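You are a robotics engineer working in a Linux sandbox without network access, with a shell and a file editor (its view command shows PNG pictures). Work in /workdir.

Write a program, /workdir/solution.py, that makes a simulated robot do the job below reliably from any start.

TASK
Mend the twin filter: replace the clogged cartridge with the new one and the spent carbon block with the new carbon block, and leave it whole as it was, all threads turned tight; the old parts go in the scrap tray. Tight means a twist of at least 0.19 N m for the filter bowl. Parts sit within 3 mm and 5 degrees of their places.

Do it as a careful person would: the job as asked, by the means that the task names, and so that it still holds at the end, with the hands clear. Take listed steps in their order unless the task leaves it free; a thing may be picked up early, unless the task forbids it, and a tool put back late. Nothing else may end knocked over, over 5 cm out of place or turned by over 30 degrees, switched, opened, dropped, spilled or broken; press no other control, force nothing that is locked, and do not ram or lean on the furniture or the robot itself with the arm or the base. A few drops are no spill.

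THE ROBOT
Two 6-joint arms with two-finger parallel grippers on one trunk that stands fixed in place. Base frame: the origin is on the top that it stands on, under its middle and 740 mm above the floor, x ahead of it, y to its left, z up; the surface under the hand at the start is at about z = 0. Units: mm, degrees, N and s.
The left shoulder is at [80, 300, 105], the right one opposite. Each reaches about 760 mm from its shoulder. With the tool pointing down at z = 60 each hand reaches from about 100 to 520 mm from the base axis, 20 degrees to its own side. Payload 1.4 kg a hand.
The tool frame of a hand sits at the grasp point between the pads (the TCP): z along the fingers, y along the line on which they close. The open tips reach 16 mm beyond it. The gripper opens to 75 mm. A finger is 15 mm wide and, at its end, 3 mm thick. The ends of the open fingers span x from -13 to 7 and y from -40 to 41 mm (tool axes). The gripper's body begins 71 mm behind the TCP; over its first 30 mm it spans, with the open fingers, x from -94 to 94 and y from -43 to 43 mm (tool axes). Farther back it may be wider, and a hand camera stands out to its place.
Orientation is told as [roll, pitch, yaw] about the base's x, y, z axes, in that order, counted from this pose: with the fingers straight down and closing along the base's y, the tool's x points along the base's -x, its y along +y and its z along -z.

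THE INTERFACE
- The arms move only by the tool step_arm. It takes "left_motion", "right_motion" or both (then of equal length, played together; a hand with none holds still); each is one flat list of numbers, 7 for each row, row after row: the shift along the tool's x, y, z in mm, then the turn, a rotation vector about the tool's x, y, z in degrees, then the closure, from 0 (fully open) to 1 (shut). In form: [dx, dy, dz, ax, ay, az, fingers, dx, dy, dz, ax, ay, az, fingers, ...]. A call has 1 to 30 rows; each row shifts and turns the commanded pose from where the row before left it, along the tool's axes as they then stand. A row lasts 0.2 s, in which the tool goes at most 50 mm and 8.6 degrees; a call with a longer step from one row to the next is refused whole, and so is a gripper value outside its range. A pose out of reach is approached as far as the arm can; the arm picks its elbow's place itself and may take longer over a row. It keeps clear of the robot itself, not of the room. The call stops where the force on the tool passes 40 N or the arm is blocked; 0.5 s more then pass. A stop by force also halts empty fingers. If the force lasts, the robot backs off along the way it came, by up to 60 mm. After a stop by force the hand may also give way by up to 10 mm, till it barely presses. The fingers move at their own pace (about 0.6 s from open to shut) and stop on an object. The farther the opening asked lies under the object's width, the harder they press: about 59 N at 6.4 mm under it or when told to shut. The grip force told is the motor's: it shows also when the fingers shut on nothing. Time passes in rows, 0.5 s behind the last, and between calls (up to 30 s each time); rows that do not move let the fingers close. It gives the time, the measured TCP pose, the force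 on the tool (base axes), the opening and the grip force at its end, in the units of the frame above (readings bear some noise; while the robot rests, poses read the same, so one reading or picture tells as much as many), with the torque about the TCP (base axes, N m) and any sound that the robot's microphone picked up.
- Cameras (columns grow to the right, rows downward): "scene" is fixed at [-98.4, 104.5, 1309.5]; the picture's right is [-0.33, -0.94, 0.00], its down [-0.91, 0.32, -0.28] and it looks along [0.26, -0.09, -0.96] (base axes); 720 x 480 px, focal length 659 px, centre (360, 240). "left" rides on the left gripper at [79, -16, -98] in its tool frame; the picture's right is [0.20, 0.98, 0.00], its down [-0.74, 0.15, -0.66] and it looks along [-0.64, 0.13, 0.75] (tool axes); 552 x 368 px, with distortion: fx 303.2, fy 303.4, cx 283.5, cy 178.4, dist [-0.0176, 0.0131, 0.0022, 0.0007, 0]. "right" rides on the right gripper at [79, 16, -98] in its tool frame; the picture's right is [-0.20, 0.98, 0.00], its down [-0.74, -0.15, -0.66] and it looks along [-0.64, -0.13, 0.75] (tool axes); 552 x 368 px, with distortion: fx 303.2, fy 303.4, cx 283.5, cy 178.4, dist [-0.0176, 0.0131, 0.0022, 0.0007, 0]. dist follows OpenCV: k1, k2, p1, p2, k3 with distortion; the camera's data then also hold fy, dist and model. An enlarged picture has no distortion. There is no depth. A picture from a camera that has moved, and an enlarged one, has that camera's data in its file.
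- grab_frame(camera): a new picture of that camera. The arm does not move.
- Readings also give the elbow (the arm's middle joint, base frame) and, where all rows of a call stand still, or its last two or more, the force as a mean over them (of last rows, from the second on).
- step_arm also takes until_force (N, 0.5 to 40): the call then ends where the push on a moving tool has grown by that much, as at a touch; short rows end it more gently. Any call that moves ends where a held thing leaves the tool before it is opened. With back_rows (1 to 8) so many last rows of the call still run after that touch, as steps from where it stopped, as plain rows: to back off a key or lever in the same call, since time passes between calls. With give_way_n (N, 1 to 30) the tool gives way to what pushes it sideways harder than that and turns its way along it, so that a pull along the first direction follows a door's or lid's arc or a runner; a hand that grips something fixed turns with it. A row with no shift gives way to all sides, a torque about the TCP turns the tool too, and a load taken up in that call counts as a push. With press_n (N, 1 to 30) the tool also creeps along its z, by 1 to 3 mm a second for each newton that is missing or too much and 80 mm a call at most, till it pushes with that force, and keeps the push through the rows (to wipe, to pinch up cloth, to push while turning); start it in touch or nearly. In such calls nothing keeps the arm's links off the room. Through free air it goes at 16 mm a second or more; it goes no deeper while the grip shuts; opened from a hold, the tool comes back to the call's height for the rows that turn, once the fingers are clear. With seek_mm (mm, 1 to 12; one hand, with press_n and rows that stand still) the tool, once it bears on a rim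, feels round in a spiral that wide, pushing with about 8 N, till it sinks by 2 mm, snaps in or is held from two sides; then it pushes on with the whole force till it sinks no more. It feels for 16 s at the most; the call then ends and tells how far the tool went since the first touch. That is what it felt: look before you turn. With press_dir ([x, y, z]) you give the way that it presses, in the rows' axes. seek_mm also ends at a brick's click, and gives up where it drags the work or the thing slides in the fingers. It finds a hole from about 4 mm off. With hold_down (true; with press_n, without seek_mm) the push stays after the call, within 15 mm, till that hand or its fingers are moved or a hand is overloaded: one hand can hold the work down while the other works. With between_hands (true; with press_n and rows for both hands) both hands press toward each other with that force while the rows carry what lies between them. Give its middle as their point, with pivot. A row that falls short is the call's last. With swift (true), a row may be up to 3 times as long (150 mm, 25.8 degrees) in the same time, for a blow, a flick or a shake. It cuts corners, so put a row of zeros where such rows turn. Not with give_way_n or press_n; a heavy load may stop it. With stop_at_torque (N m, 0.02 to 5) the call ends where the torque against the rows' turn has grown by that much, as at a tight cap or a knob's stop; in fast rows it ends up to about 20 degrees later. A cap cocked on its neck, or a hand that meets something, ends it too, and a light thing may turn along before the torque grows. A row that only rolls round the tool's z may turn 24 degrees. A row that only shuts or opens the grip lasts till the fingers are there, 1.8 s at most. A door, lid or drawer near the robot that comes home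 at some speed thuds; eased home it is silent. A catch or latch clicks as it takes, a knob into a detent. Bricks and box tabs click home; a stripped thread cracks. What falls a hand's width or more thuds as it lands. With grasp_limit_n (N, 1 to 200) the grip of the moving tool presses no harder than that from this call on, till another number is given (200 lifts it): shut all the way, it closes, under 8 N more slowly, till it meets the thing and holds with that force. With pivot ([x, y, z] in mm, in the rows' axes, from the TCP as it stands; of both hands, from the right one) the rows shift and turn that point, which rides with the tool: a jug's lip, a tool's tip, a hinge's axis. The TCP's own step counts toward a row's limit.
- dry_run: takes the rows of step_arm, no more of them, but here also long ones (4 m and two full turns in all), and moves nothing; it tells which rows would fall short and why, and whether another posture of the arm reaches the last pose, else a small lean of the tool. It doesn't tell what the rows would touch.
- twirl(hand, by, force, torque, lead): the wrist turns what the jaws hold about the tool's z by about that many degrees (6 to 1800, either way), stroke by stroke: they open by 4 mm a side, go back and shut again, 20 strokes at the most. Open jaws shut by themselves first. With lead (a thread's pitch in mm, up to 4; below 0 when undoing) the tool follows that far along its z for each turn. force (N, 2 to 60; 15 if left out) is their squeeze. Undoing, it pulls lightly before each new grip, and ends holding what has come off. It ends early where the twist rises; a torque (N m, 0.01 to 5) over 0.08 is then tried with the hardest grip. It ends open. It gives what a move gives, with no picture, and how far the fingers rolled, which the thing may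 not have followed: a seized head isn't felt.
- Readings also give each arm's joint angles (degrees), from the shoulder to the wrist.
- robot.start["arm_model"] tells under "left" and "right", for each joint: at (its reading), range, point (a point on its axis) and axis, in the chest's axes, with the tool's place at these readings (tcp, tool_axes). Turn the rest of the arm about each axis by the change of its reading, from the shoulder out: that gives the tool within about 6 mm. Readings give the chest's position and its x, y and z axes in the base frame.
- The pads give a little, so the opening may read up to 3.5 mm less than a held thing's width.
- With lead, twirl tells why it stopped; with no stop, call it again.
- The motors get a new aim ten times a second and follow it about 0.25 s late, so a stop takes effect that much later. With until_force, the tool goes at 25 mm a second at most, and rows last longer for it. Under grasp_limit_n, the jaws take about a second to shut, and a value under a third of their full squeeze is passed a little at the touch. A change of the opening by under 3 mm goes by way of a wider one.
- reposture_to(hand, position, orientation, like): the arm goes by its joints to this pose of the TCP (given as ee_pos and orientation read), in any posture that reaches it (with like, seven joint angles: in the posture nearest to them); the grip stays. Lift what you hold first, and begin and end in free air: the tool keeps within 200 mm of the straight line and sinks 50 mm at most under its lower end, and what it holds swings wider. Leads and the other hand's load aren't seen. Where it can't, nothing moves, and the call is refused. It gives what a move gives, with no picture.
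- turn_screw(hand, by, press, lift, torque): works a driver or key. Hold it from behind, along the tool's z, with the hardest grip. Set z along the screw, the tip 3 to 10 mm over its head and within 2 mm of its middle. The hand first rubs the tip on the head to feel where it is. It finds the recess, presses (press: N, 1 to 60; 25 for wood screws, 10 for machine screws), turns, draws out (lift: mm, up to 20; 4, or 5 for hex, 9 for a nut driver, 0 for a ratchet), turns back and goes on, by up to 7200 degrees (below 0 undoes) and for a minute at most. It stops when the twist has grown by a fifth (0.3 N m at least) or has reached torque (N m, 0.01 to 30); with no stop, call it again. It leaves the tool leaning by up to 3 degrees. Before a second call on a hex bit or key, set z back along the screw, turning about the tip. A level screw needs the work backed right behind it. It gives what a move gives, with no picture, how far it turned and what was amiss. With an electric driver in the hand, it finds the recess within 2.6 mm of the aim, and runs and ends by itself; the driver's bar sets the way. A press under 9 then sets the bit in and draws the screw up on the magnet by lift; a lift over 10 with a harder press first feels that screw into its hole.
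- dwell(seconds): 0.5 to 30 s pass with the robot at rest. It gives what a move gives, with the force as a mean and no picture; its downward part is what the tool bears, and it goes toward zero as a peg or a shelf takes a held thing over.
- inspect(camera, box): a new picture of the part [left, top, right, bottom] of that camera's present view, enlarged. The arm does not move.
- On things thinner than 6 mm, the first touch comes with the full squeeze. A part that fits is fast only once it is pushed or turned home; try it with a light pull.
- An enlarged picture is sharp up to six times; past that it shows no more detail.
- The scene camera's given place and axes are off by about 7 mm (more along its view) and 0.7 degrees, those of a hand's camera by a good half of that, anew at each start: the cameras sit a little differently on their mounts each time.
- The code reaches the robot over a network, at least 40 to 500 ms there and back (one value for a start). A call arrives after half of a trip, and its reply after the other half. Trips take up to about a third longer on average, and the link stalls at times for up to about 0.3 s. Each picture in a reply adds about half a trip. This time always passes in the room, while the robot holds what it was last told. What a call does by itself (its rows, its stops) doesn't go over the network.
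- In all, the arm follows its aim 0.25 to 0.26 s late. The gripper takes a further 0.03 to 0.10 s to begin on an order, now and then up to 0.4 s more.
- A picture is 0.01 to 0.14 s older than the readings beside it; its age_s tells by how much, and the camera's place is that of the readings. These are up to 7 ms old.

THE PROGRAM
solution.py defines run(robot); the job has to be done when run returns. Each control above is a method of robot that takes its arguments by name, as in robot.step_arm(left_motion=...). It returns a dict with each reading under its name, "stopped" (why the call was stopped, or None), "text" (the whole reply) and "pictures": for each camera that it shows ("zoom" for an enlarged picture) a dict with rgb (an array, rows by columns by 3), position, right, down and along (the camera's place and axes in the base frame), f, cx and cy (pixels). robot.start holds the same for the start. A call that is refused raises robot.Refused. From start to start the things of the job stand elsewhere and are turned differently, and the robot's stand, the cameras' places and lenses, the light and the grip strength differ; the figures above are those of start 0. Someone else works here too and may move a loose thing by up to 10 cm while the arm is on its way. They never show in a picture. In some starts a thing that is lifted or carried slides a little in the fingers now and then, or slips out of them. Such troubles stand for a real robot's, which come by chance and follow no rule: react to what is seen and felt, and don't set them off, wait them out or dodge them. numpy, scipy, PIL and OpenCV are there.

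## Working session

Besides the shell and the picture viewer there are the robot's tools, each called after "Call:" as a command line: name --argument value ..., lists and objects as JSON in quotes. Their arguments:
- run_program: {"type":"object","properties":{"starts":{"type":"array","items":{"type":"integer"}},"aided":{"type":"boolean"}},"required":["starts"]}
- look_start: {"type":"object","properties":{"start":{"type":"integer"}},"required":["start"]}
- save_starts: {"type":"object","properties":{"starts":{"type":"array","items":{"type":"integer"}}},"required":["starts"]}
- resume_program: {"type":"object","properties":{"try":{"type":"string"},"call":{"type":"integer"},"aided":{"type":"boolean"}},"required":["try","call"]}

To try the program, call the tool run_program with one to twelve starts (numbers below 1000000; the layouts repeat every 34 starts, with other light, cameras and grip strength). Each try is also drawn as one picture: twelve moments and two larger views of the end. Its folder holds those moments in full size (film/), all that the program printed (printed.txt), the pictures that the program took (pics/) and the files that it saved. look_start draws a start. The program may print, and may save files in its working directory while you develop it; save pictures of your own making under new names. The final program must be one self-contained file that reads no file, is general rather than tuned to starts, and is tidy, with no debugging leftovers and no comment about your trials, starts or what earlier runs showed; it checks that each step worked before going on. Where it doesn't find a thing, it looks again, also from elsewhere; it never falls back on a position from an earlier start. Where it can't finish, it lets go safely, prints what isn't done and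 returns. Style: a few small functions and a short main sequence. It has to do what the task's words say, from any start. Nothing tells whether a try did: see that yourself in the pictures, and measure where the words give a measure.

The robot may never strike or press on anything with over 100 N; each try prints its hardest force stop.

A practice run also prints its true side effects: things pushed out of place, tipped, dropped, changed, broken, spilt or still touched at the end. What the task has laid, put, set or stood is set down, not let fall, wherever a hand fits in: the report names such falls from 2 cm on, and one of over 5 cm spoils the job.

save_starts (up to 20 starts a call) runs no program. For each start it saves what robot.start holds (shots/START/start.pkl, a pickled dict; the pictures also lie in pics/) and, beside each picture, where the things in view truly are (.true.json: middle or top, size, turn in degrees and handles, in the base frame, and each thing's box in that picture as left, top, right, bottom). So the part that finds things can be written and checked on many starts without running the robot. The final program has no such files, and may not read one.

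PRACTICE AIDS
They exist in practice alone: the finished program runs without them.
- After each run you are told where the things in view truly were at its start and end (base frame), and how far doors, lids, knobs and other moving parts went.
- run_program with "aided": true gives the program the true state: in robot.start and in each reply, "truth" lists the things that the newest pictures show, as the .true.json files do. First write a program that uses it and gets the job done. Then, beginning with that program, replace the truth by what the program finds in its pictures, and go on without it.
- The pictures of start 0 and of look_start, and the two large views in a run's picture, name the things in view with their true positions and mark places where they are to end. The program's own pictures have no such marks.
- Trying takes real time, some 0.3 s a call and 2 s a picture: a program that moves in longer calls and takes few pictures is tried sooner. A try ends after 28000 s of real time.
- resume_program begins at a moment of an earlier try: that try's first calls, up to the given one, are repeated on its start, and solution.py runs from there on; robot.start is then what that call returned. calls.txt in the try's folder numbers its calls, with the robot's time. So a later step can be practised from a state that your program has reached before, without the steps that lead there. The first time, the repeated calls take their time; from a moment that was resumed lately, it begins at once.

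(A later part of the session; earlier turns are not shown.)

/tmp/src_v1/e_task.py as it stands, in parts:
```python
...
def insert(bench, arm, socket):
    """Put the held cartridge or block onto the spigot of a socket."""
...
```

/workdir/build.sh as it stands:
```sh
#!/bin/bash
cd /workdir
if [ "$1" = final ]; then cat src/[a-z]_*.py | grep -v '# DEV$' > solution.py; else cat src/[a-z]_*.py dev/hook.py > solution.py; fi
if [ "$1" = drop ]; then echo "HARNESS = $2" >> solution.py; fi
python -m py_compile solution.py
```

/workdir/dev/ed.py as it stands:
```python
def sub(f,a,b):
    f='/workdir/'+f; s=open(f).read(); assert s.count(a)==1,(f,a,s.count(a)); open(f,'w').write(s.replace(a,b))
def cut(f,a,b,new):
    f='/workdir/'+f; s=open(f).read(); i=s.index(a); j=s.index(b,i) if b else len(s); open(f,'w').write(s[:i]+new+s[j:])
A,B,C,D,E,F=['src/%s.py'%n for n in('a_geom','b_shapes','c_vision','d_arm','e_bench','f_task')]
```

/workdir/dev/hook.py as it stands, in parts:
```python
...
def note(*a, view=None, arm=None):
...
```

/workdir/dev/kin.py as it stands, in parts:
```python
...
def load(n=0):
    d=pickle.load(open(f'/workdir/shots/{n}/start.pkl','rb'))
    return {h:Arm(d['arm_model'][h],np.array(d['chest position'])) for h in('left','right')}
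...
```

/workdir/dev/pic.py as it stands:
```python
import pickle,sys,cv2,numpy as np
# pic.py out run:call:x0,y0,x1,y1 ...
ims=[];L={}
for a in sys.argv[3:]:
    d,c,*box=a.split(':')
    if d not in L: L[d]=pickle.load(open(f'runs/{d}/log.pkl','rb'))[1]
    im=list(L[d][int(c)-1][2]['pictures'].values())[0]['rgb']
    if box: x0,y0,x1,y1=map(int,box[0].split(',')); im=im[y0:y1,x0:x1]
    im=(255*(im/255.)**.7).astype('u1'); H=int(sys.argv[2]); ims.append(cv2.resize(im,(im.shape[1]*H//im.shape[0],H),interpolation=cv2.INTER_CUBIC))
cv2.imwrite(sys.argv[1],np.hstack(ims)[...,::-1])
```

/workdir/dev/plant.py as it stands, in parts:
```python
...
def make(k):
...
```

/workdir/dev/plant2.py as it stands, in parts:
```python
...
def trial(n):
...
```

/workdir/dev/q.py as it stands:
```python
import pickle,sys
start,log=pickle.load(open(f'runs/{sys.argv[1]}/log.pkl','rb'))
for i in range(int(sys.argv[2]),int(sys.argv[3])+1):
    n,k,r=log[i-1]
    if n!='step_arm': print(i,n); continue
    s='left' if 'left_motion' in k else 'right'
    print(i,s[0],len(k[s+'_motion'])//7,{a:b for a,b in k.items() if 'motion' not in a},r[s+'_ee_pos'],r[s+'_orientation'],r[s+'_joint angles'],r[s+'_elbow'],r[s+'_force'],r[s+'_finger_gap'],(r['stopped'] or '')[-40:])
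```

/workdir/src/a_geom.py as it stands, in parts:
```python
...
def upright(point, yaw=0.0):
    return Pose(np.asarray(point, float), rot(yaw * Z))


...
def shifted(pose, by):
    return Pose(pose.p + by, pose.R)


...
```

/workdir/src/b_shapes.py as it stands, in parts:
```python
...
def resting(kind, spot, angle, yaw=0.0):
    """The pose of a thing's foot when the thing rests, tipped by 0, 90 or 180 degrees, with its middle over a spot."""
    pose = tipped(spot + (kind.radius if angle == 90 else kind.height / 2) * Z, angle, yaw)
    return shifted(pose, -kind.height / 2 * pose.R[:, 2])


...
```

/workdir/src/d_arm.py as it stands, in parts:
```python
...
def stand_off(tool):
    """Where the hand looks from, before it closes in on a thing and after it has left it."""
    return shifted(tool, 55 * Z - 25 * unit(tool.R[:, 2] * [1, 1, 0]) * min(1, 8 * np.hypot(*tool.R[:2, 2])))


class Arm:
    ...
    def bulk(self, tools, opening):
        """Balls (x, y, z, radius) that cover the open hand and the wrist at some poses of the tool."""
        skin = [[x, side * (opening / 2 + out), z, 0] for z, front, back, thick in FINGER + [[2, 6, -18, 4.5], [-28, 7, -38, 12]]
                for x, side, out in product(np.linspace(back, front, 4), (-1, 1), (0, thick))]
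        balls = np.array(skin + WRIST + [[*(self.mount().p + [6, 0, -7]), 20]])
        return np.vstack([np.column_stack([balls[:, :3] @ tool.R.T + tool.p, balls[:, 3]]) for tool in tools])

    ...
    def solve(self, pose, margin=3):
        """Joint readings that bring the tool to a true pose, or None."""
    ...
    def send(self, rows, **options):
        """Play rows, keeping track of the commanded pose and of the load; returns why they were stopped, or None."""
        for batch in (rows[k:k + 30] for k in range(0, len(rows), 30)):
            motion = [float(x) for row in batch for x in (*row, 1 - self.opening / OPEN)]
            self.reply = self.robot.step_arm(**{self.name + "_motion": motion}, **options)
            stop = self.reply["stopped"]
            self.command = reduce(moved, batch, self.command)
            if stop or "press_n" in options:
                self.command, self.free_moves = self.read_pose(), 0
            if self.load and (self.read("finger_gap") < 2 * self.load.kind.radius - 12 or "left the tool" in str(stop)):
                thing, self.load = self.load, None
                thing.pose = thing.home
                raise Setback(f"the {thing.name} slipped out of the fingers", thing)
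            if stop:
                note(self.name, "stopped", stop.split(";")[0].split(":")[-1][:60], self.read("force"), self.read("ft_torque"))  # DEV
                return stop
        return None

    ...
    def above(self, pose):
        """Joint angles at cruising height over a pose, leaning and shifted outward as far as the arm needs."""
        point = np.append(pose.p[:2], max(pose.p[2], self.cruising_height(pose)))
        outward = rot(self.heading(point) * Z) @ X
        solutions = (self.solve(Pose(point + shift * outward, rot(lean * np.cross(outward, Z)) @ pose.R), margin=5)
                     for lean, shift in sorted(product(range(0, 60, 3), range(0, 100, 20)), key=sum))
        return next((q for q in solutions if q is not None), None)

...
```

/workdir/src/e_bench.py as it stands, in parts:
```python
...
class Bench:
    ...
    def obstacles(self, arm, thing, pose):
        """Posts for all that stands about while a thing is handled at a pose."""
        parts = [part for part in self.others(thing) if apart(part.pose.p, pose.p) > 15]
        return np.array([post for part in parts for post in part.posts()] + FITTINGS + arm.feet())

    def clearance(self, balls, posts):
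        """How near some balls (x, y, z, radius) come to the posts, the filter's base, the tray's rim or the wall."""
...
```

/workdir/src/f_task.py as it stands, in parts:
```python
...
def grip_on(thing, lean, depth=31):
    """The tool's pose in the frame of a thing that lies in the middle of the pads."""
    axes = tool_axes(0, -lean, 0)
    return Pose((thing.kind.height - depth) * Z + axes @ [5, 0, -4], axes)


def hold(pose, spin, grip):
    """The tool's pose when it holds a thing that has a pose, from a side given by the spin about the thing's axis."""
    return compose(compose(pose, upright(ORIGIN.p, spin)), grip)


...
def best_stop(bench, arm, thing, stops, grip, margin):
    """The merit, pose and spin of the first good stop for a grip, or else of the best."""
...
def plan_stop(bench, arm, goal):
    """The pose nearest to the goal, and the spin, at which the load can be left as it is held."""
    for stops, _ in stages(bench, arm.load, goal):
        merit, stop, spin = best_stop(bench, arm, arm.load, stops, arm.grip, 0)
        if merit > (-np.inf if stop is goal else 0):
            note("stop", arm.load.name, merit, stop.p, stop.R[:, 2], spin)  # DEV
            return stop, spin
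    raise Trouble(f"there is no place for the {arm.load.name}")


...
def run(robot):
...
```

```bash
cd /workdir; python - <<'EOF'
import sys; sys.path.insert(0,'dev')
from ed import *
sub(F,"        if merit > (-np.inf if stop is goal else 0):\n","        if stop:\n")
sub(F,"        merit, stop, spin = best_stop(bench, arm, arm.load, stops, arm.grip, 0)","        _, stop, spin = best_stop(bench, arm, arm.load, stops, arm.grip, 0)")
sub(F,'note("stop", arm.load.name, merit,','note("stop", arm.load.name, _,')
EOF
cat > dev/prof.py <<'EOF'
import sys; sys.path.insert(0,'/workdir/dev')
from plant2 import *
import cProfile,pstats
cProfile.run('print(trial(7))','/tmp/p'); pstats.Stats('/tmp/p').sort_stats('cumtime').print_stats(22)
EOF
python dev/prof.py | cut -c1-150
```

```text
7 L32 new carbon block base[210. -96.] rel[-150. -166.] ang90 yaw160 gapbase 55: r L-90 d41 (14 -12) > aside[-233.  -93.   21.] > r L-52 d22 (14 2) > 
Thu Dec 24 01:09:30 2026    /tmp/p

         23930102 function calls (23930070 primitive calls) in 33.298 seconds

   Ordered by: cumulative time
   List reduced from 229 to 22 due to restriction <22>

   ncalls  tottime  percall  cumtime  percall filename:lineno(function)
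        1    0.000    0.000   33.812   33.812 {built-in method builtins.exec}
        1    0.000    0.000   33.812   33.812 <string>:1(<module>)
        1    0.000    0.000   33.811   33.811 /workdir/dev/plant2.py:3(trial)
        1    0.000    0.000   33.799   33.799 /workdir/dev/plant.py:25(move)
     6437    0.691    0.000   33.722    0.005 <string>:975(best_spin)
       18    0.001    0.000   32.827    1.824 <string>:1013(stages)
        3    0.001    0.000   19.337    6.446 <string>:1026(plan_grip)
      160    0.001    0.000   16.844    0.105 {built-in method builtins.any}
     4229    0.008    0.000   16.842    0.004 <string>:1021(<genexpr>)
      534    0.006    0.000   16.023    0.030 <string>:991(best_stop)
       12    0.002    0.000   15.962    1.330 <string>:1001(carriers)
     2713    0.011    0.000   14.868    0.005 <string>:544(reaches)
     8639    0.144    0.000   14.560    0.002 <string>:532(solve)
        3    0.000    0.000   14.461    4.820 <string>:1042(plan_stop)
     8639    0.821    0.000   12.928    0.001 <string>:136(inverse)
     2713    0.003    0.000    8.325    0.003 {built-in method builtins.all}
     7449    0.007    0.000    8.324    0.001 <string>:545(<genexpr>)
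    72494    2.875    0.000    7.850    0.000 <string>:123(links)
  1243691    6.928    0.000    6.928    0.000 {Rodrigues}
      784    0.012    0.000    6.530    0.008 <string>:699(above)
     1568    0.003    0.000    6.465    0.004 <string>:705(<genexpr>)
      784    0.001    0.000    6.464    0.008 {built-in method builtins.next}
```

```bash
cd /workdir; ./build.sh drop "(2, [0,1,2,3,4,5,6,7])"
```

```text
(no output)
```

Call:
run_program --starts '[0,1,2,3]' --aided true

```text
start 0: the program ran to its end; ended at 715 s after 392 calls; force stops 0; side effects: none; picture: runs/022_start0/film.png
truly, at the start (base frame, mm): new cartridge middle [203.0, -111.0, 46.0], turned 134.0 degrees; new carbon block middle [190.0, -32.0, 46.0], turned -96.0 degrees; filter bowl middle [310.0, 122.0, 80.0], turned -90.0 degrees; filter bowl middle [310.0, 18.0, 80.0], turned -90.0 degrees; clogged cartridge middle [310.0, 122.0, 74.0], turned -90.0 degrees; spent carbon block middle [310.0, 18.0, 74.0], turned -90.0 degrees; scrap top [288.0, -263.0, 4.0], turned -86.0 degrees; scrap tray middle [288.0, -263.0, 15.0], turned -86.0 degrees; cross screwdriver middle [435.0, 490.0, 15.0], turned -90.0 degrees; twin filter leaflet middle [565.0, -76.0, 133.0], turned -108.0 degrees; bare marble slab middle [300.0, 550.0, 16.0], turned -90.0 degrees; finished plate stand middle [620.0, 610.0, 64.0], turned -90.0 degrees
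truly, at the end (base frame, mm): new cartridge middle [310.0, 122.0, 74.0], turned 169.0 degrees; new carbon block middle [310.0, 18.0, 74.0], turned -75.0 degrees; filter bowl middle [310.0, 122.0, 80.0], turned -111.0 degrees; filter bowl middle [193.0, 79.0, 51.0], turned -122.0 degrees; clogged cartridge middle [284.0, -226.0, 50.0], turned -133.0 degrees; spent carbon block middle [291.0, -309.0, 50.0], turned -87.0 degrees; scrap top [288.0, -263.0, 4.0], turned -86.0 degrees; scrap tray middle [288.0, -263.0, 15.0], turned -86.0 degrees; twin filter leaflet middle [565.0, -76.0, 133.0], turned -108.0 degrees
HARNESS {(5, 0): 7, (7, 0): 8} /workdir/runs/022_start0
 279   537 DROP spent carbon block [  5.1 -44.8 170.1]
 280   541 SETBACK the spent carbon block slipped out of the fingers
 281   543 REACH
 292   559 REACH
 293   560 REACH
 296   568 REACH
 297   569 REACH
 305   577 SPOT scrap tray 0.64 [ -19.2 -339.8   17.7] [0. 0. 1.]
 305   577 SPOT carbon bowl 0.72 [-123.    16.6   51.7] [0. 0. 1.]
 305   577 SPOT clogged cartridge 0.61 [ -23.5 -297.5   51.3] [0. 0. 1.]
 305   577 SPOT new carbon block 0.73 [-120.2 -104.1   46.2] [0. 0. 1.]
 305   577 SPOT spent carbon block 0.72 [103.3 -51.2  44.5] [0. 0. 1.]
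 305   577 PLAN spent carbon block right 18 29 16.97 27.42 0
 336   627 PLAN new carbon block left 14 28 18.00 30.48 0
 365   668 PLAN carbon bowl left 18 29 17.73 31.54 0
 379   689 DROP carbon bowl [-124.5   17.5  163.9]
 380   693 SETBACK the carbon bowl slipped out of the fingers
 381   695 REACH
 384   700 REACH
 387   708 REACH
 388   709 REACH
 390   710 SETBACK the left arm can't reach
 390   710 SETBACK the left arm can't reach
 390   710 SETBACK the left arm can't reach
 390   710 SETBACK the left arm can't reach
 390   710 SETBACK the left arm can't reach
 390   710 SETBACK the left arm can't reach
 390   710 SETBACK the left arm can't reach
 390   710 SETBACK the left arm can't reach
 390   710 SETBACK the left arm can't reach
 390   710 SETBACK the left arm can't reach
 390   710 SETBACK the left arm can't reach
Stopped: the left arm can't reach. Not done: put on the carbon bowl.
END cpu 40

start 1: the program ran to its end; ended at 548 s after 299 calls; force stops 0; side effects: none; picture: runs/022_start1/film.png
truly, at the start (base frame, mm): new cartridge middle [392.0, 7.0, 46.0], turned -159.0 degrees; new carbon block middle [111.0, -155.0, 46.0], turned -122.0 degrees; filter bowl middle [260.0, 72.0, 80.0], turned -90.0 degrees; filter bowl middle [260.0, -32.0, 80.0], turned -90.0 degrees; clogged cartridge middle [260.0, 72.0, 74.0], turned -90.0 degrees; spent carbon block middle [260.0, -32.0, 74.0], turned -90.0 degrees; scrap top [329.0, -244.0, 4.0], turned 72.0 degrees; scrap tray middle [329.0, -244.0, 15.0], turned 72.0 degrees; cross screwdriver middle [385.0, 440.0, 15.0], turned -90.0 degrees; bare marble slab middle [250.0, 500.0, 16.0], turned -90.0 degrees; twin filter leaflet middle [564.0, -24.0, 133.0], turned -94.0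 degrees; finished plate stand middle [570.0, 560.0, 64.0], turned -90.0 degrees
truly, at the end (base frame, mm): new cartridge middle [260.0, 72.0, 74.0], turned -164.0 degrees; new carbon block middle [111.0, -155.0, 46.0], turned -122.0 degrees; filter bowl middle [260.0, 72.0, 80.0], turned -111.0 degrees; filter bowl middle [260.0, -32.0, 86.0], turned 21.0 degrees; spent carbon block middle [260.0, -32.0, 74.0], turned -89.0 degrees; cross screwdriver middle [385.0, 440.0, 15.0], turned -90.0 degrees; scrap tray middle [329.0, -244.0, 15.0], turned 72.0 degrees; bare marble slab middle [250.0, 500.0, 16.0], turned -90.0 degrees; twin filter leaflet middle [564.0, -24.0, 133.0], turned -94.0 degrees; finished plate stand middle [570.0, 560.0, 64.0], turned -90.0 degrees
HARNESS {(3, 0): 22, (4, 0): 1} /workdir/runs/022_start1
 174   274 DROP sediment bowl [ -0.9  52.2 106.6]
 177   297 SOUGHT [ 2.  -2.9 41.9] , -7.8, 0.0, 84.6, 72.2, 89.9, -0.1]
right_elbow: [44.0, -298.1, 366.8]
left joints allow a turn about the tool's z of: [120.0, -120.0]
the left tool went since the first touch: [0.2, -0.7, -1.9]
 180   299 SLID 69.81 128.00 [ -2.1  -2.8 -44.9  -1.1  -0.9  -0.2] |nca 1,50,29 y-164 t4 |fbo 2,46,79 y-109 t2
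 180   299 SETBACK the sediment bowl does not go onto its socket
 197   321 PLAN sediment bowl left 14 28 18.00 34.97 0
 291   530 DROP carbon bowl [ -0.8 -52.8  51.1]
 293   536 REACH
 294   538 REACH
 296   539 SLID 85.05 171.00 [  4.1  -1.4 -13.2  -1.2   0.1  -0.2] |fbo -3,-50,73 y20 t4 |sbl 0,-51,28 y-89 t1
 296   539 SETBACK the right arm can't reach
 296   539 SETBACK the right arm can't reach
 296   539 SETBACK the right arm can't reach
 296   539 SETBACK the right arm can't reach
 296   539 SETBACK the right arm can't reach
 296   539 SETBACK the right arm can't reach
 296   539 SETBACK the right arm can't reach
 296   539 SETBACK the right arm can't reach
 296   539 SETBACK the right arm can't reach
 296   539 SETBACK the right arm can't reach
 296   539 SETBACK the right arm can't reach
 296   539 SETBACK the right arm can't reach
Stopped: the right arm can't reach. Not done: take off the carbon bowl, scrap the spent carbon block, put in the new carbon block, put on the carbon bowl.
 298   547 REACH
END cpu 37

start 2: the program ran to its end; ended at 607 s after 369 calls; force stops 0; side effects: wf old carbon was dropped, not set down; picture: runs/022_start2/film.png
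truly, at the start (base frame, mm): new cartridge middle [245.0, -122.0, 46.0], turned 94.0 degrees; new carbon block middle [81.0, -141.0, 46.0], turned -154.0 degrees; filter bowl middle [260.0, 72.0, 80.0], turned -90.0 degrees; filter bowl middle [260.0, -32.0, 80.0], turned -90.0 degrees; clogged cartridge middle [260.0, 72.0, 74.0], turned -90.0 degrees; spent carbon block middle [260.0, -32.0, 74.0], turned -90.0 degrees; scrap top [279.0, -315.0, 4.0], turned -77.0 degrees; scrap tray middle [279.0, -315.0, 15.0], turned -77.0 degrees; cross screwdriver middle [385.0, 440.0, 15.0], turned -90.0 degrees; twin filter leaflet middle [527.0, 80.0, 133.0], turned -85.0 degrees; bare marble slab middle [250.0, 500.0, 16.0], turned -90.0 degrees; finished plate stand middle [570.0, 560.0, 64.0], turned -90.0 degrees
truly, at the end (base frame, mm): new cartridge middle [123.0, -134.0, 20.0], turned 0.0 degrees; new carbon block middle [80.0, -141.0, 46.0], turned -154.0 degrees; filter bowl middle [260.0, 72.0, 80.0], turned -111.0 degrees; filter bowl middle [376.0, -119.0, 51.0], turned -168.0 degrees; clogged cartridge middle [260.0, 72.0, 74.0], turned -89.0 degrees; spent carbon block middle [154.0, -35.0, 46.0], turned -104.0 degrees; cross screwdriver middle [385.0, 440.0, 15.0], turned -90.0 degrees; bare marble slab middle [250.0, 500.0, 16.0], turned -90.0 degrees; scrap tray middle [279.0, -316.0, 15.0], turned -77.0 degrees; twin filter leaflet middle [527.0, 80.0, 133.0], turned -85.0 degrees
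HARNESS {(2, 0): 7, (5, 0): 10} /workdir/runs/022_start2
 139   214 DROP new cartridge [ -16.5 -143.6   33.3]
 140   218 SETBACK the new cartridge slipped out of the fingers
 163   244 SPOT scrap tray 0.66 [  21.1 -343.8   16.9] [0. 0. 1.]
 163   244 SPOT sediment bowl 0.68 [-119.1   48.9   50.1] [0. 0. 1.]
 163   244 SPOT clogged cartridge 0.69 [-137.4 -153.7   20.4] [-0.  1.  0.]
 163   244 SPOT new carbon block 0.77 [-180.4 -161.9   45.6] [0. 0. 1.]
 186   272 SPOT new cartridge 0.50 [  30.2 -381.5   46.4] [0. 0. 1.]
 186   272 PLAN new cartridge right 14 28 17.00 29.77 0
 212   306 PLAN sediment bowl left 14 28 18.00 34.55 0
 339   549 DROP spent carbon block [  2.8 -46.3 175. ]
 340   553 SETBACK the spent carbon block slipped out of the fingers
 341   555 REACH
 352   568 REACH
 356   571 REACH
 357   572 REACH
 360   576 REACH
 364   585 REACH
 365   586 REACH
 367   587 SPOT carbon bowl 0.74 [ 116.7 -142.6   51.4] [0. 0. 1.]
 367   587 SPOT clogged cartridge 0.63 [-137.1 -156.4   18.8] [0. 1. 0.]
 367   587 SPOT new carbon block 0.71 [-180.2 -163.9   44.9] [0. 0. 1.]
 367   587 SPOT spent carbon block 0.66 [-104.7  -56.8   49.1] [0. 0. 1.]
 367   587 PLAN spent carbon block right 14 28 18.00 34.44 0
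 367   587 SETBACK the right arm can't reach
 367   587 PLAN spent carbon block right 14 28 18.00 34.44 0
 367   587 SETBACK the right arm can't reach
 367   587 PLAN spent carbon block right 14 28 18.00 34.44 0
 367   587 SETBACK the right arm can't reach
 367   587 PLAN spent carbon block right 14 28 18.00 34.44 0
 367   587 SETBACK the right arm can't reach
 367   587 PLAN spent carbon block right 14 28 18.00 34.44 0
 367   587 SETBACK the right arm can't reach
 367   587 PLAN spent carbon block right 14 28 18.00 34.44 0
 367   587 SETBACK the right arm can't reach
 367   587 PLAN spent carbon block right 14 28 18.00 34.44 0
 367   587 SETBACK the right arm can't reach
 367   587 PLAN spent carbon block right 14 28 18.00 34.44 0
 367   587 SETBACK the right arm can't reach
 367   587 PLAN spent carbon block right 14 28 18.00 34.44 0
 367   587 SETBACK the right arm can't reach
 367   587 PLAN spent carbon block right 14 28 18.00 34.44 0
 367   587 SETBACK the right arm can't reach
 367   587 PLAN spent carbon block right 14 28 18.00 34.44 0
 367   587 SETBACK the right arm can't reach
Stopped: the right arm can't reach. Not done: scrap the spent carbon block, put in the new carbon block, put on the carbon bowl.
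END cpu 51

start 3: the program ran to its end; ended at 668 s after 363 calls; force stops 0; side effects: wf old carbon was dropped, not set down; picture: runs/022_start3/film.png
truly, at the start (base frame, mm): new cartridge middle [256.0, -311.0, 46.0], turned -139.0 degrees; new carbon block middle [163.0, -240.0, 46.0], turned 56.0 degrees; filter bowl middle [360.0, 22.0, 80.0], turned -90.0 degrees; filter bowl middle [360.0, -82.0, 80.0], turned -90.0 degrees; clogged cartridge middle [360.0, 22.0, 74.0], turned -90.0 degrees; spent carbon block middle [360.0, -82.0, 74.0], turned -90.0 degrees; scrap top [426.0, -293.0, 4.0], turned -44.0 degrees; scrap tray middle [426.0, -293.0, 15.0], turned -44.0 degrees; cross screwdriver middle [485.0, 390.0, 15.0], turned -90.0 degrees; bare marble slab middle [350.0, 450.0, 16.0], turned -90.0 degrees; finished plate stand middle [670.0, 510.0, 64.0], turned -90.0 degrees; twin filter leaflet middle [678.0, -13.0, 133.0], turned -91.0 degrees
truly, at the end (base frame, mm): new cartridge middle [360.0, 22.0, 74.0], turned -58.0 degrees; new carbon block middle [163.0, -240.0, 46.0], turned 56.0 degrees; filter bowl middle [360.0, 22.0, 80.0], turned 32.0 degrees; filter bowl middle [236.0, -81.0, 51.0], turned -96.0 degrees; clogged cartridge middle [457.0, -323.0, 50.0], turned -141.0 degrees; spent carbon block middle [491.0, -72.0, 21.0], turned 122.0 degrees; scrap top [426.0, -293.0, 4.0], turned -44.0 degrees; scrap tray middle [426.0, -293.0, 15.0], turned -44.0 degrees; bare marble slab middle [350.0, 450.0, 16.0], turned -90.0 degrees; cross screwdriver middle [485.0, 390.0, 15.0], turned -90.0 degrees; finished plate stand middle [670.0, 510.0, 64.0], turned -90.0 degrees
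HARNESS {(0, 0): 6, (5, 0): 5} /workdir/runs/022_start3
  85   160 DROP sediment bowl [ 0.4 51.7 51.8]
  87   167 SETBACK the sediment bowl slipped out of the fingers
 110   197 SPOT scrap tray 0.82 [  66.8 -265.    14.2] [0. 0. 1.]
 110   197 SPOT new cartridge 0.72 [-104.9 -280.8   46. ] [0. 0. 1.]
 110   197 SPOT new carbon block 0.67 [-197.9 -211.4   44.9] [0. 0. 1.]
 110   197 SPOT sediment bowl 0.53 [ 0.  52.  86.8] [0. 0. 1.]
 336   617 DROP spent carbon block [  0.1 -53.3  62.9]
 337   621 SETBACK the spent carbon block slipped out of the fingers
 360   651 SPOT scrap tray 0.84 [  67.  -264.3   14.7] [0. 0. 1.]
 360   651 SPOT carbon bowl 0.62 [-123.9  -51.6   51.2] [0. 0. 1.]
 360   651 SPOT clogged cartridge 0.76 [  98.2 -294.2   49.1] [0. 0. 1.]
 360   651 SPOT new carbon block 0.82 [-197.7 -211.2   44.6] [0. 0. 1.]
 360   651 SPOT spent carbon block 0.46 [130.  -41.2  20.1] [-0.8 -0.5  0. ]
Stopped: no hand can take hold of the spent carbon block. Not done: scrap the spent carbon block, put in the new carbon block, put on the carbon bowl.
END cpu 41
```

```bash
cd /workdir; grep -E "^ +163 " runs/022_start2/notes.txt | grep -E "clogged|SPOT" | cut -c1-150 | head -40; echo; grep -E "^ +360 " runs/022_start3/notes.txt | grep -E "spent" | cut -c1-150 | head -50; python dev/q.py 022_start0 386 390; python dev/q.py 022_start1 295 296
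```

```text
 163   244 SPOT scrap tray 0.66 [  21.1 -343.8   16.9] [0. 0. 1.]
 163   244 SPOT sediment bowl 0.68 [-119.1   48.9   50.1] [0. 0. 1.]
 163   244 fit clogged cartridge 5 14.00 13.25 [-2.3  4.7 -0.6] #89
 163   244 verify clogged cartridge 0.42 [  33.6 -383.3    5.6] [0. 0. 1.]
 163   244 guess clogged cartridge 0 0.70 [318.9 426.9   0. ] 0.10
 163   244 fit clogged cartridge 5 15.00 29.81 [3.5 4.2 0.4] #90
 163   244 verify clogged cartridge 0.30 [318.9 426.9   0. ] [0. 0. 1.]
 163   244 guess clogged cartridge 0 0.18 [171.2 262.7   0. ] 0.10
 163   244 guess clogged cartridge 0 0.18 [  56.3 -349.5    0. ] 0.10
 163   244 guess clogged cartridge 90 0.61 [-136.  -153.9    0. ] 90.10
 163   244 fit clogged cartridge 5 23.00 28.12 [-0.5 -0.5 -0.9] #91
 163   244 fit clogged cartridge 5 32.00 32.00 [-1.3  0.2 -0.6] #92
 163   244 fit clogged cartridge 5 24.00 34.00 [-1.6 -0.3 -0.9] #93
 163   244 verify clogged cartridge 0.69 [-135.9 -199.9   21. ] [-0.  1.  0.]
 163   244 guess clogged cartridge 90 0.42 [326.8 474.9   0. ] 170.10
 163   244 fit clogged cartridge 5 3.60 21.00 [15.3 -2.7  1.1] #94
 163   244 verify clogged cartridge 0.09 [372.1 467.   21. ] [-1.   0.2  0. ]
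 163   244 guess clogged cartridge 90 0.39 [338.7 503.    0. ] 150.10
 163   244 fit clogged cartridge 5 1.80 9.28 [-1.9 -3.4 -0.3] #95
 163   244 verify clogged cartridge 0.06 [378.6 480.   21. ] [-0.9  0.5  0. ]
 163   244 SPOT clogged cartridge 0.69 [-137.4 -153.7   20.4] [-0.  1.  0.]
 163   244 SPOT new carbon block 0.77 [-180.4 -161.9   45.6] [0. 0. 1.]

 360   651 fit spent carbon block 5 8.47 46.00 [  9.  -10.    0.5] #127
 360   651 fit spent carbon block 5 9.10 49.00 [-8.1  6.7 -0.7] #128
 360   651 fit spent carbon block 5 11.65 49.50 [-9.  -1.1 -0.2] #129
 360   651 verify spent carbon block 0.18 [  0. -52.  28.] [0. 0. 1.]
 360   651 guess spent carbon block 0 0.49 [-279.1 -184.5    0. ] 0.36
 360   651 fit spent carbon block 5 14.43 41.00 [-6.3 -4.5  0.2] #130
 360   651 fit spent carbon block 5 9.39 49.00 [ 1.  -5.6 -0. ] #131
 360   651 fit spent carbon block 5 10.94 54.00 [-5.4 -3.3  0.2] #132
 360   651 verify spent carbon block 0.21 [-279.1 -184.5    0. ] [0. 0. 1.]
 360   651 guess spent carbon block 0 0.30 [-175.1 -191.9    0. ] 0.36
 360   651 guess spent carbon block 0 0.25 [147.7 -25.9   0. ] 0.36
 360   651 guess spent carbon block 90 0.66 [131.8 -38.    0. ] 210.36
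 360   651 fit spent carbon block 5 25.68 45.00 [-2.7 -2.  -0.5] #133
 360   651 fit spent carbon block 5 26.65 48.00 [-2.4 -2.1 -0.9] #134
 360   651 fit spent carbon block 5 24.55 55.00 [-1.8 -2.8 -0.7] #135
 360   651 verify spent carbon block 0.46 [171.5 -14.7  21. ] [-0.9 -0.5  0. ]
 360   651 guess spent carbon block 90 0.57 [-299.1 -188.7    0. ] 180.36
 360   651 fit spent carbon block 5 23.31 59.00 [-12.4   3.3  -0.2] #136
 360   651 fit spent carbon block 5 18.35 62.00 [-11.2   1.5   0.2] #137
 360   651 fit spent carbon block 5 19.79 64.00 [-10.5  -0.9   0.4] #138
 360   651 verify spent carbon block 0.30 [-253.1 -188.4   21. ] [-1. -0.  0.]
 360   651 guess spent carbon block 90 0.45 [-218.8 -232.2    0. ] 230.36
 360   651 fit spent carbon block 5 0.01 12.28 [-0.2  0.1 -0. ] #139
 360   651 fit spent carbon block 5 0.20 19.09 [-0.1 -0.   0. ] #140
 360   651 fit spent carbon block 5 1.53 30.35 [ 7.6 -1.9 -0.2] #141
 360   651 verify spent carbon block 0.02 [-189.5 -196.8   21. ] [-0.6 -0.8  0. ]
 360   651 SPOT spent carbon block 0.46 [130.  -41.2  20.1] [-0.8 -0.5  0. ]
386 grab_frame
387 l 30 {} [164.7, 83.3, 222.8] [-22.6, 22.0, 63.0] [47.4, -35.7, 0.0, 117.7, 68.8, 79.0, 117.7] [-30.9, 399.0, 319.0] [-1.3, 0.0, 0.1] 0.0 
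388 l 10 {} [166.5, 84.4, 223.0] [-22.6, 22.4, 63.7] [46.5, -35.9, 0.0, 117.9, 68.6, 78.6, 117.7] [-33.0, 398.0, 319.0] [0.7, -0.1, 0.7] 0.0 
389 l 1 {} [166.4, 84.4, 223.0] [-22.6, 22.4, 63.6] [46.5, -35.9, 0.0, 117.9, 68.6, 78.6, 117.7] [-33.0, 398.0, 319.0] [0.2, 0.5, 0.5] 0.0 
390 grab_frame
295 r 1 {} [258.0, -27.6, 165.6] [-6.3, -14.7, 170.5] [52.6, 11.8, 0.0, 81.2, 88.3, 74.1, -117.2] [105.0, -240.9, 362.8] [0.4, 0.0, -0.4] 55.1 
296 grab_frame
```

```bash
cd /workdir; python - <<'EOF'
import pickle
for d,a,b in (('022_start2',140,164),('022_start3',337,361)):
    log=pickle.load(open(f'runs/{d}/log.pkl','rb'))[1]
    print(d,[(i+1,log[i][1]['camera']) for i in range(a,min(b,len(log))) if log[i][0]=='grab_frame'])
EOF
cat dev/mont.py
```

```text
022_start2 [(144, 'left'), (147, 'left'), (150, 'left'), (154, 'right'), (157, 'right'), (160, 'right'), (163, 'right')]
022_start3 [(341, 'left'), (344, 'left'), (347, 'left'), (351, 'right'), (354, 'right'), (357, 'right'), (360, 'right')]
import sys
from PIL import Image, ImageDraw
out,cols,sc=sys.argv[1],int(sys.argv[2]),float(sys.argv[3]); fs=sys.argv[4:]
ims=[Image.open(f).convert('RGB') for f in fs]
w=int(max(i.width for i in ims)*sc);h=int(max(i.height for i in ims)*sc)
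M=Image.new('RGB',(w*cols,h*((len(ims)+cols-1)//cols)))
for k,(i,f) in enumerate(zip(ims,fs)):
    s=min(w/i.width,h/i.height); i=i.resize((int(i.width*s),int(i.height*s)),Image.LANCZOS)
    ImageDraw.Draw(i).text((3,3),f.split('/')[-1][:-4],fill=(255,255,0))
    M.paste(i,((k%cols)*w,(k//cols)*h))
M.save(out)
```

```bash
cd /workdir; python dev/pic.py m1.png 368 022_start3:341 022_start3:344 022_start3:347; python dev/pic.py m2.png 368 022_start3:354 022_start3:357 022_start3:360; python dev/pic.py m3.png 368 022_start2:154 022_start2:157 022_start2:160;  python dev/mont.py m0.png 1 1 m1.png m2.png m3.png
```

```text
(no output)
```

View /workdir/m0.png

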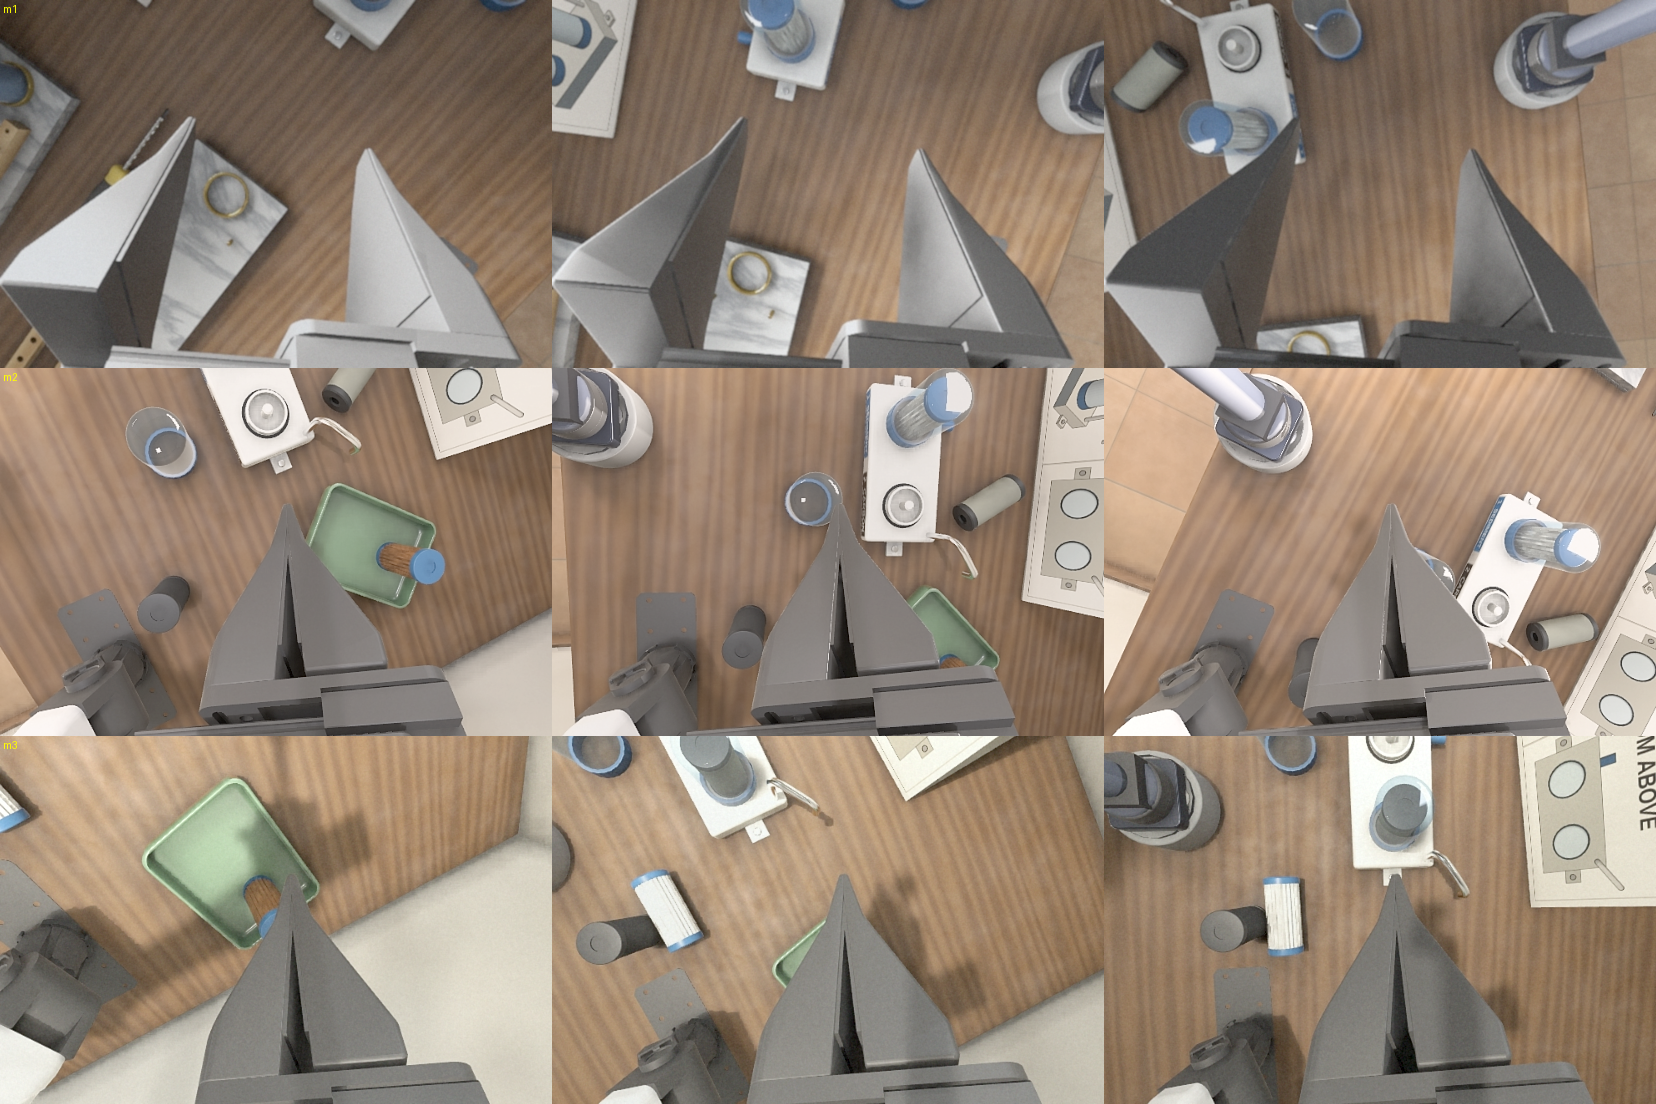

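```bash
cd /workdir; cat > dev/p3.py <<'EOF'
import sys; sys.path.insert(0,'/workdir/dev')
from plant import *
b,O=make(3); b.new[0].pose=b.new[0].home; b.old[0].pose=upright([98,-294,4]); b.bowls[1].pose=upright([-124,-52,0])
t=b.old[1]; t.pose=resting(t.kind,np.array([130,-41,0.]),90,212)
for arm in b.arms:
  for lean in (45,52,62,75,90,105):
    for depth in (20,28,46,66):
        g=grip_on(t,lean,depth); posts=b.obstacles(arm,t,t.pose); out=[]
        for spin in (-30,-15,0,15,30):
            tool=hold(t.pose,spin,g); tools=[tool,stand_off(tool),shifted(tool,37*Z)]
            out.append('%4.0f%s'%(max(-99,b.clearance(arm.bulk(tools,60),posts)),''.join('+' if arm.solve(x,5) is not None else '-' for x in tools)+('A' if arm.above(tool) is not None else '-')))
        if depth in(28,66): print(arm.name,lean,depth,*out)
EOF
python dev/p3.py
```

```text
left 45 28  -99----  -99---A  -99---A  -99+++A  -99+++A
left 45 66  -99----  -99---A  -99---A  -99+++A  -99+++A
left 52 28  -99----  -99---A  -34---A  -99+++A  -99+++A
left 52 66  -99----  -99---A  -29---A  -99+++A  -99+++A
left 62 28  -99----  -99---A  -42---A  -99+++A  -99+++A
left 62 66  -99----  -99---A  -16---A  -99+++A  -99+++A
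left 75 28  -99----  -99---A  -31---A  -99+++A  -99+++A
left 75 66  -99----  -99---A   -2---A  -99+++A  -99+++A
left 90 28  -99----  -99---A   -3---A  -99+++A  -99+++A
left 90 66  -99----  -99---A   23---A  -99++-A  -99+++A
left 105 28  -99----  -99---A    5---A  -99+--A  -99+++A
left 105 66  -99----  -99---A   43---A  -99---A  -99+-+A
right 45 28  -99----  -99----  -99----  -99----  -99----
right 45 66  -99----  -99----  -99----  -99----  -99----
right 52 28  -99----  -99----  -34----  -99----  -99----
right 52 66  -99----  -99----  -29----  -99----  -99----
right 62 28  -99----  -99----  -42----  -99----  -99----
right 62 66  -99----  -99----  -16----  -99----  -99----
right 75 28  -99----  -99----  -31----  -99----  -99----
right 75 66  -99----  -99----   -2----  -99----  -99----
right 90 28  -99----  -99----   -3----  -99----  -99----
right 90 66  -99----  -99----   23----  -99----  -99----
right 105 28  -99----  -99----    5----  -99----  -99----
right 105 66  -99----  -99----   43----  -99----  -99----
```

```bash
cd /workdir; sed -i 's/g=grip_on(t,lean,depth)/g=grip_on(t,-lean,depth)/; s/for spin in (-30,-15,0,15,30)/for spin in (165,172,180,188,195)/; s/if depth in(28,66): //; s/for depth in (20,28,46,66)/for depth in (20,46,72)/' dev/p3.py; python dev/p3.py
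```

```text
left 45 20  -99---A  -99---A  -24---A  -99+--A  -99+++A
left 45 46  -99---A  -99---A  -13---A  -99+-+A  -99+++A
left 45 72  -99---A  -99---A  -18---A  -99+--A  -99+++A
left 52 20  -99---A  -99---A  -14---A  -99+--A  -99+++A
left 52 46  -99---A  -99---A  -10---A  -99+--A  -99+++A
left 52 72  -99---A  -99---A  -20---A  -99+--A  -99+++A
left 62 20  -99---A  -99---A  -11---A  -99+--A  -99+++A
left 62 46  -99---A  -99---A   -3---A  -99---A  -99+++A
left 62 72  -99---A  -99---A  -22---A  -99---A  -99+++A
left 75 20  -99---A  -99---A   -3---A  -99---A  -99+++A
left 75 46  -99---A  -99---A  -17---A  -99---A  -99+++A
left 75 72  -99---A  -99---A  -10---A  -99---A  -99++-A
left 90 20  -99---A   -6---A   -3---A   -2---A  -99++-A
left 90 46  -99---A   -6---A   -3---A   -2---A  -99---A
left 90 72  -99---A   14---A   15---A   15---A  -99---A
left 105 20  -99----   13---A   17---A   18---A  -99---A
left 105 46  -99----   19---A   20---A   21---A  -99---A
left 105 72  -99----   45---A   45---A   46---A  -99---A
right 45 20  -99+++A  -99+++A  -24+++A  -99+++A  -99+++A
right 45 46  -99+++A  -99+++A  -13+++A  -99+++A  -99+++A
right 45 72  -99+++A  -99+++A  -13+++A  -99+++A  -99+++A
right 52 20  -99+++A  -99+++A  -14+++A  -99+++A  -99+++A
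right 52 46  -99+++A  -99+++A  -10+++A  -99+++A  -99+++A
right 52 72  -99+++A  -99+++A  -13+++A  -99+++A  -99+++A
right 62 20  -99+++A  -99+++A  -11+++A  -99+++A  -99+++A
right 62 46  -99+++A  -99+++A    1+++A  -99+++A  -99+++A
right 62 72  -99+++A  -99+++A  -15+++A  -99+++A  -99+++A
right 75 20  -99+++A  -99+++A   -3+++A  -99+++A  -99+++A
right 75 46  -99+++A  -99+++A  -11+++A  -99+++A  -99+++A
right 75 72  -99+++A  -99+++A   -6+++A  -99+++A  -99+++A
right 90 20  -99---A   -1---A    1---A    2+--A  -99+--A
right 90 46  -99---A   -1---A    3---A    4---A  -99---A
right 90 72  -99---A   16---A   18---A   23---A  -99---A
right 105 20  -99---A   19---A   18---A   21---A  -99---A
right 105 46  -99---A   20---A   25---A   29---A  -99---A
right 105 72  -99---A   46---A   48---A   53---A  -99---A
```

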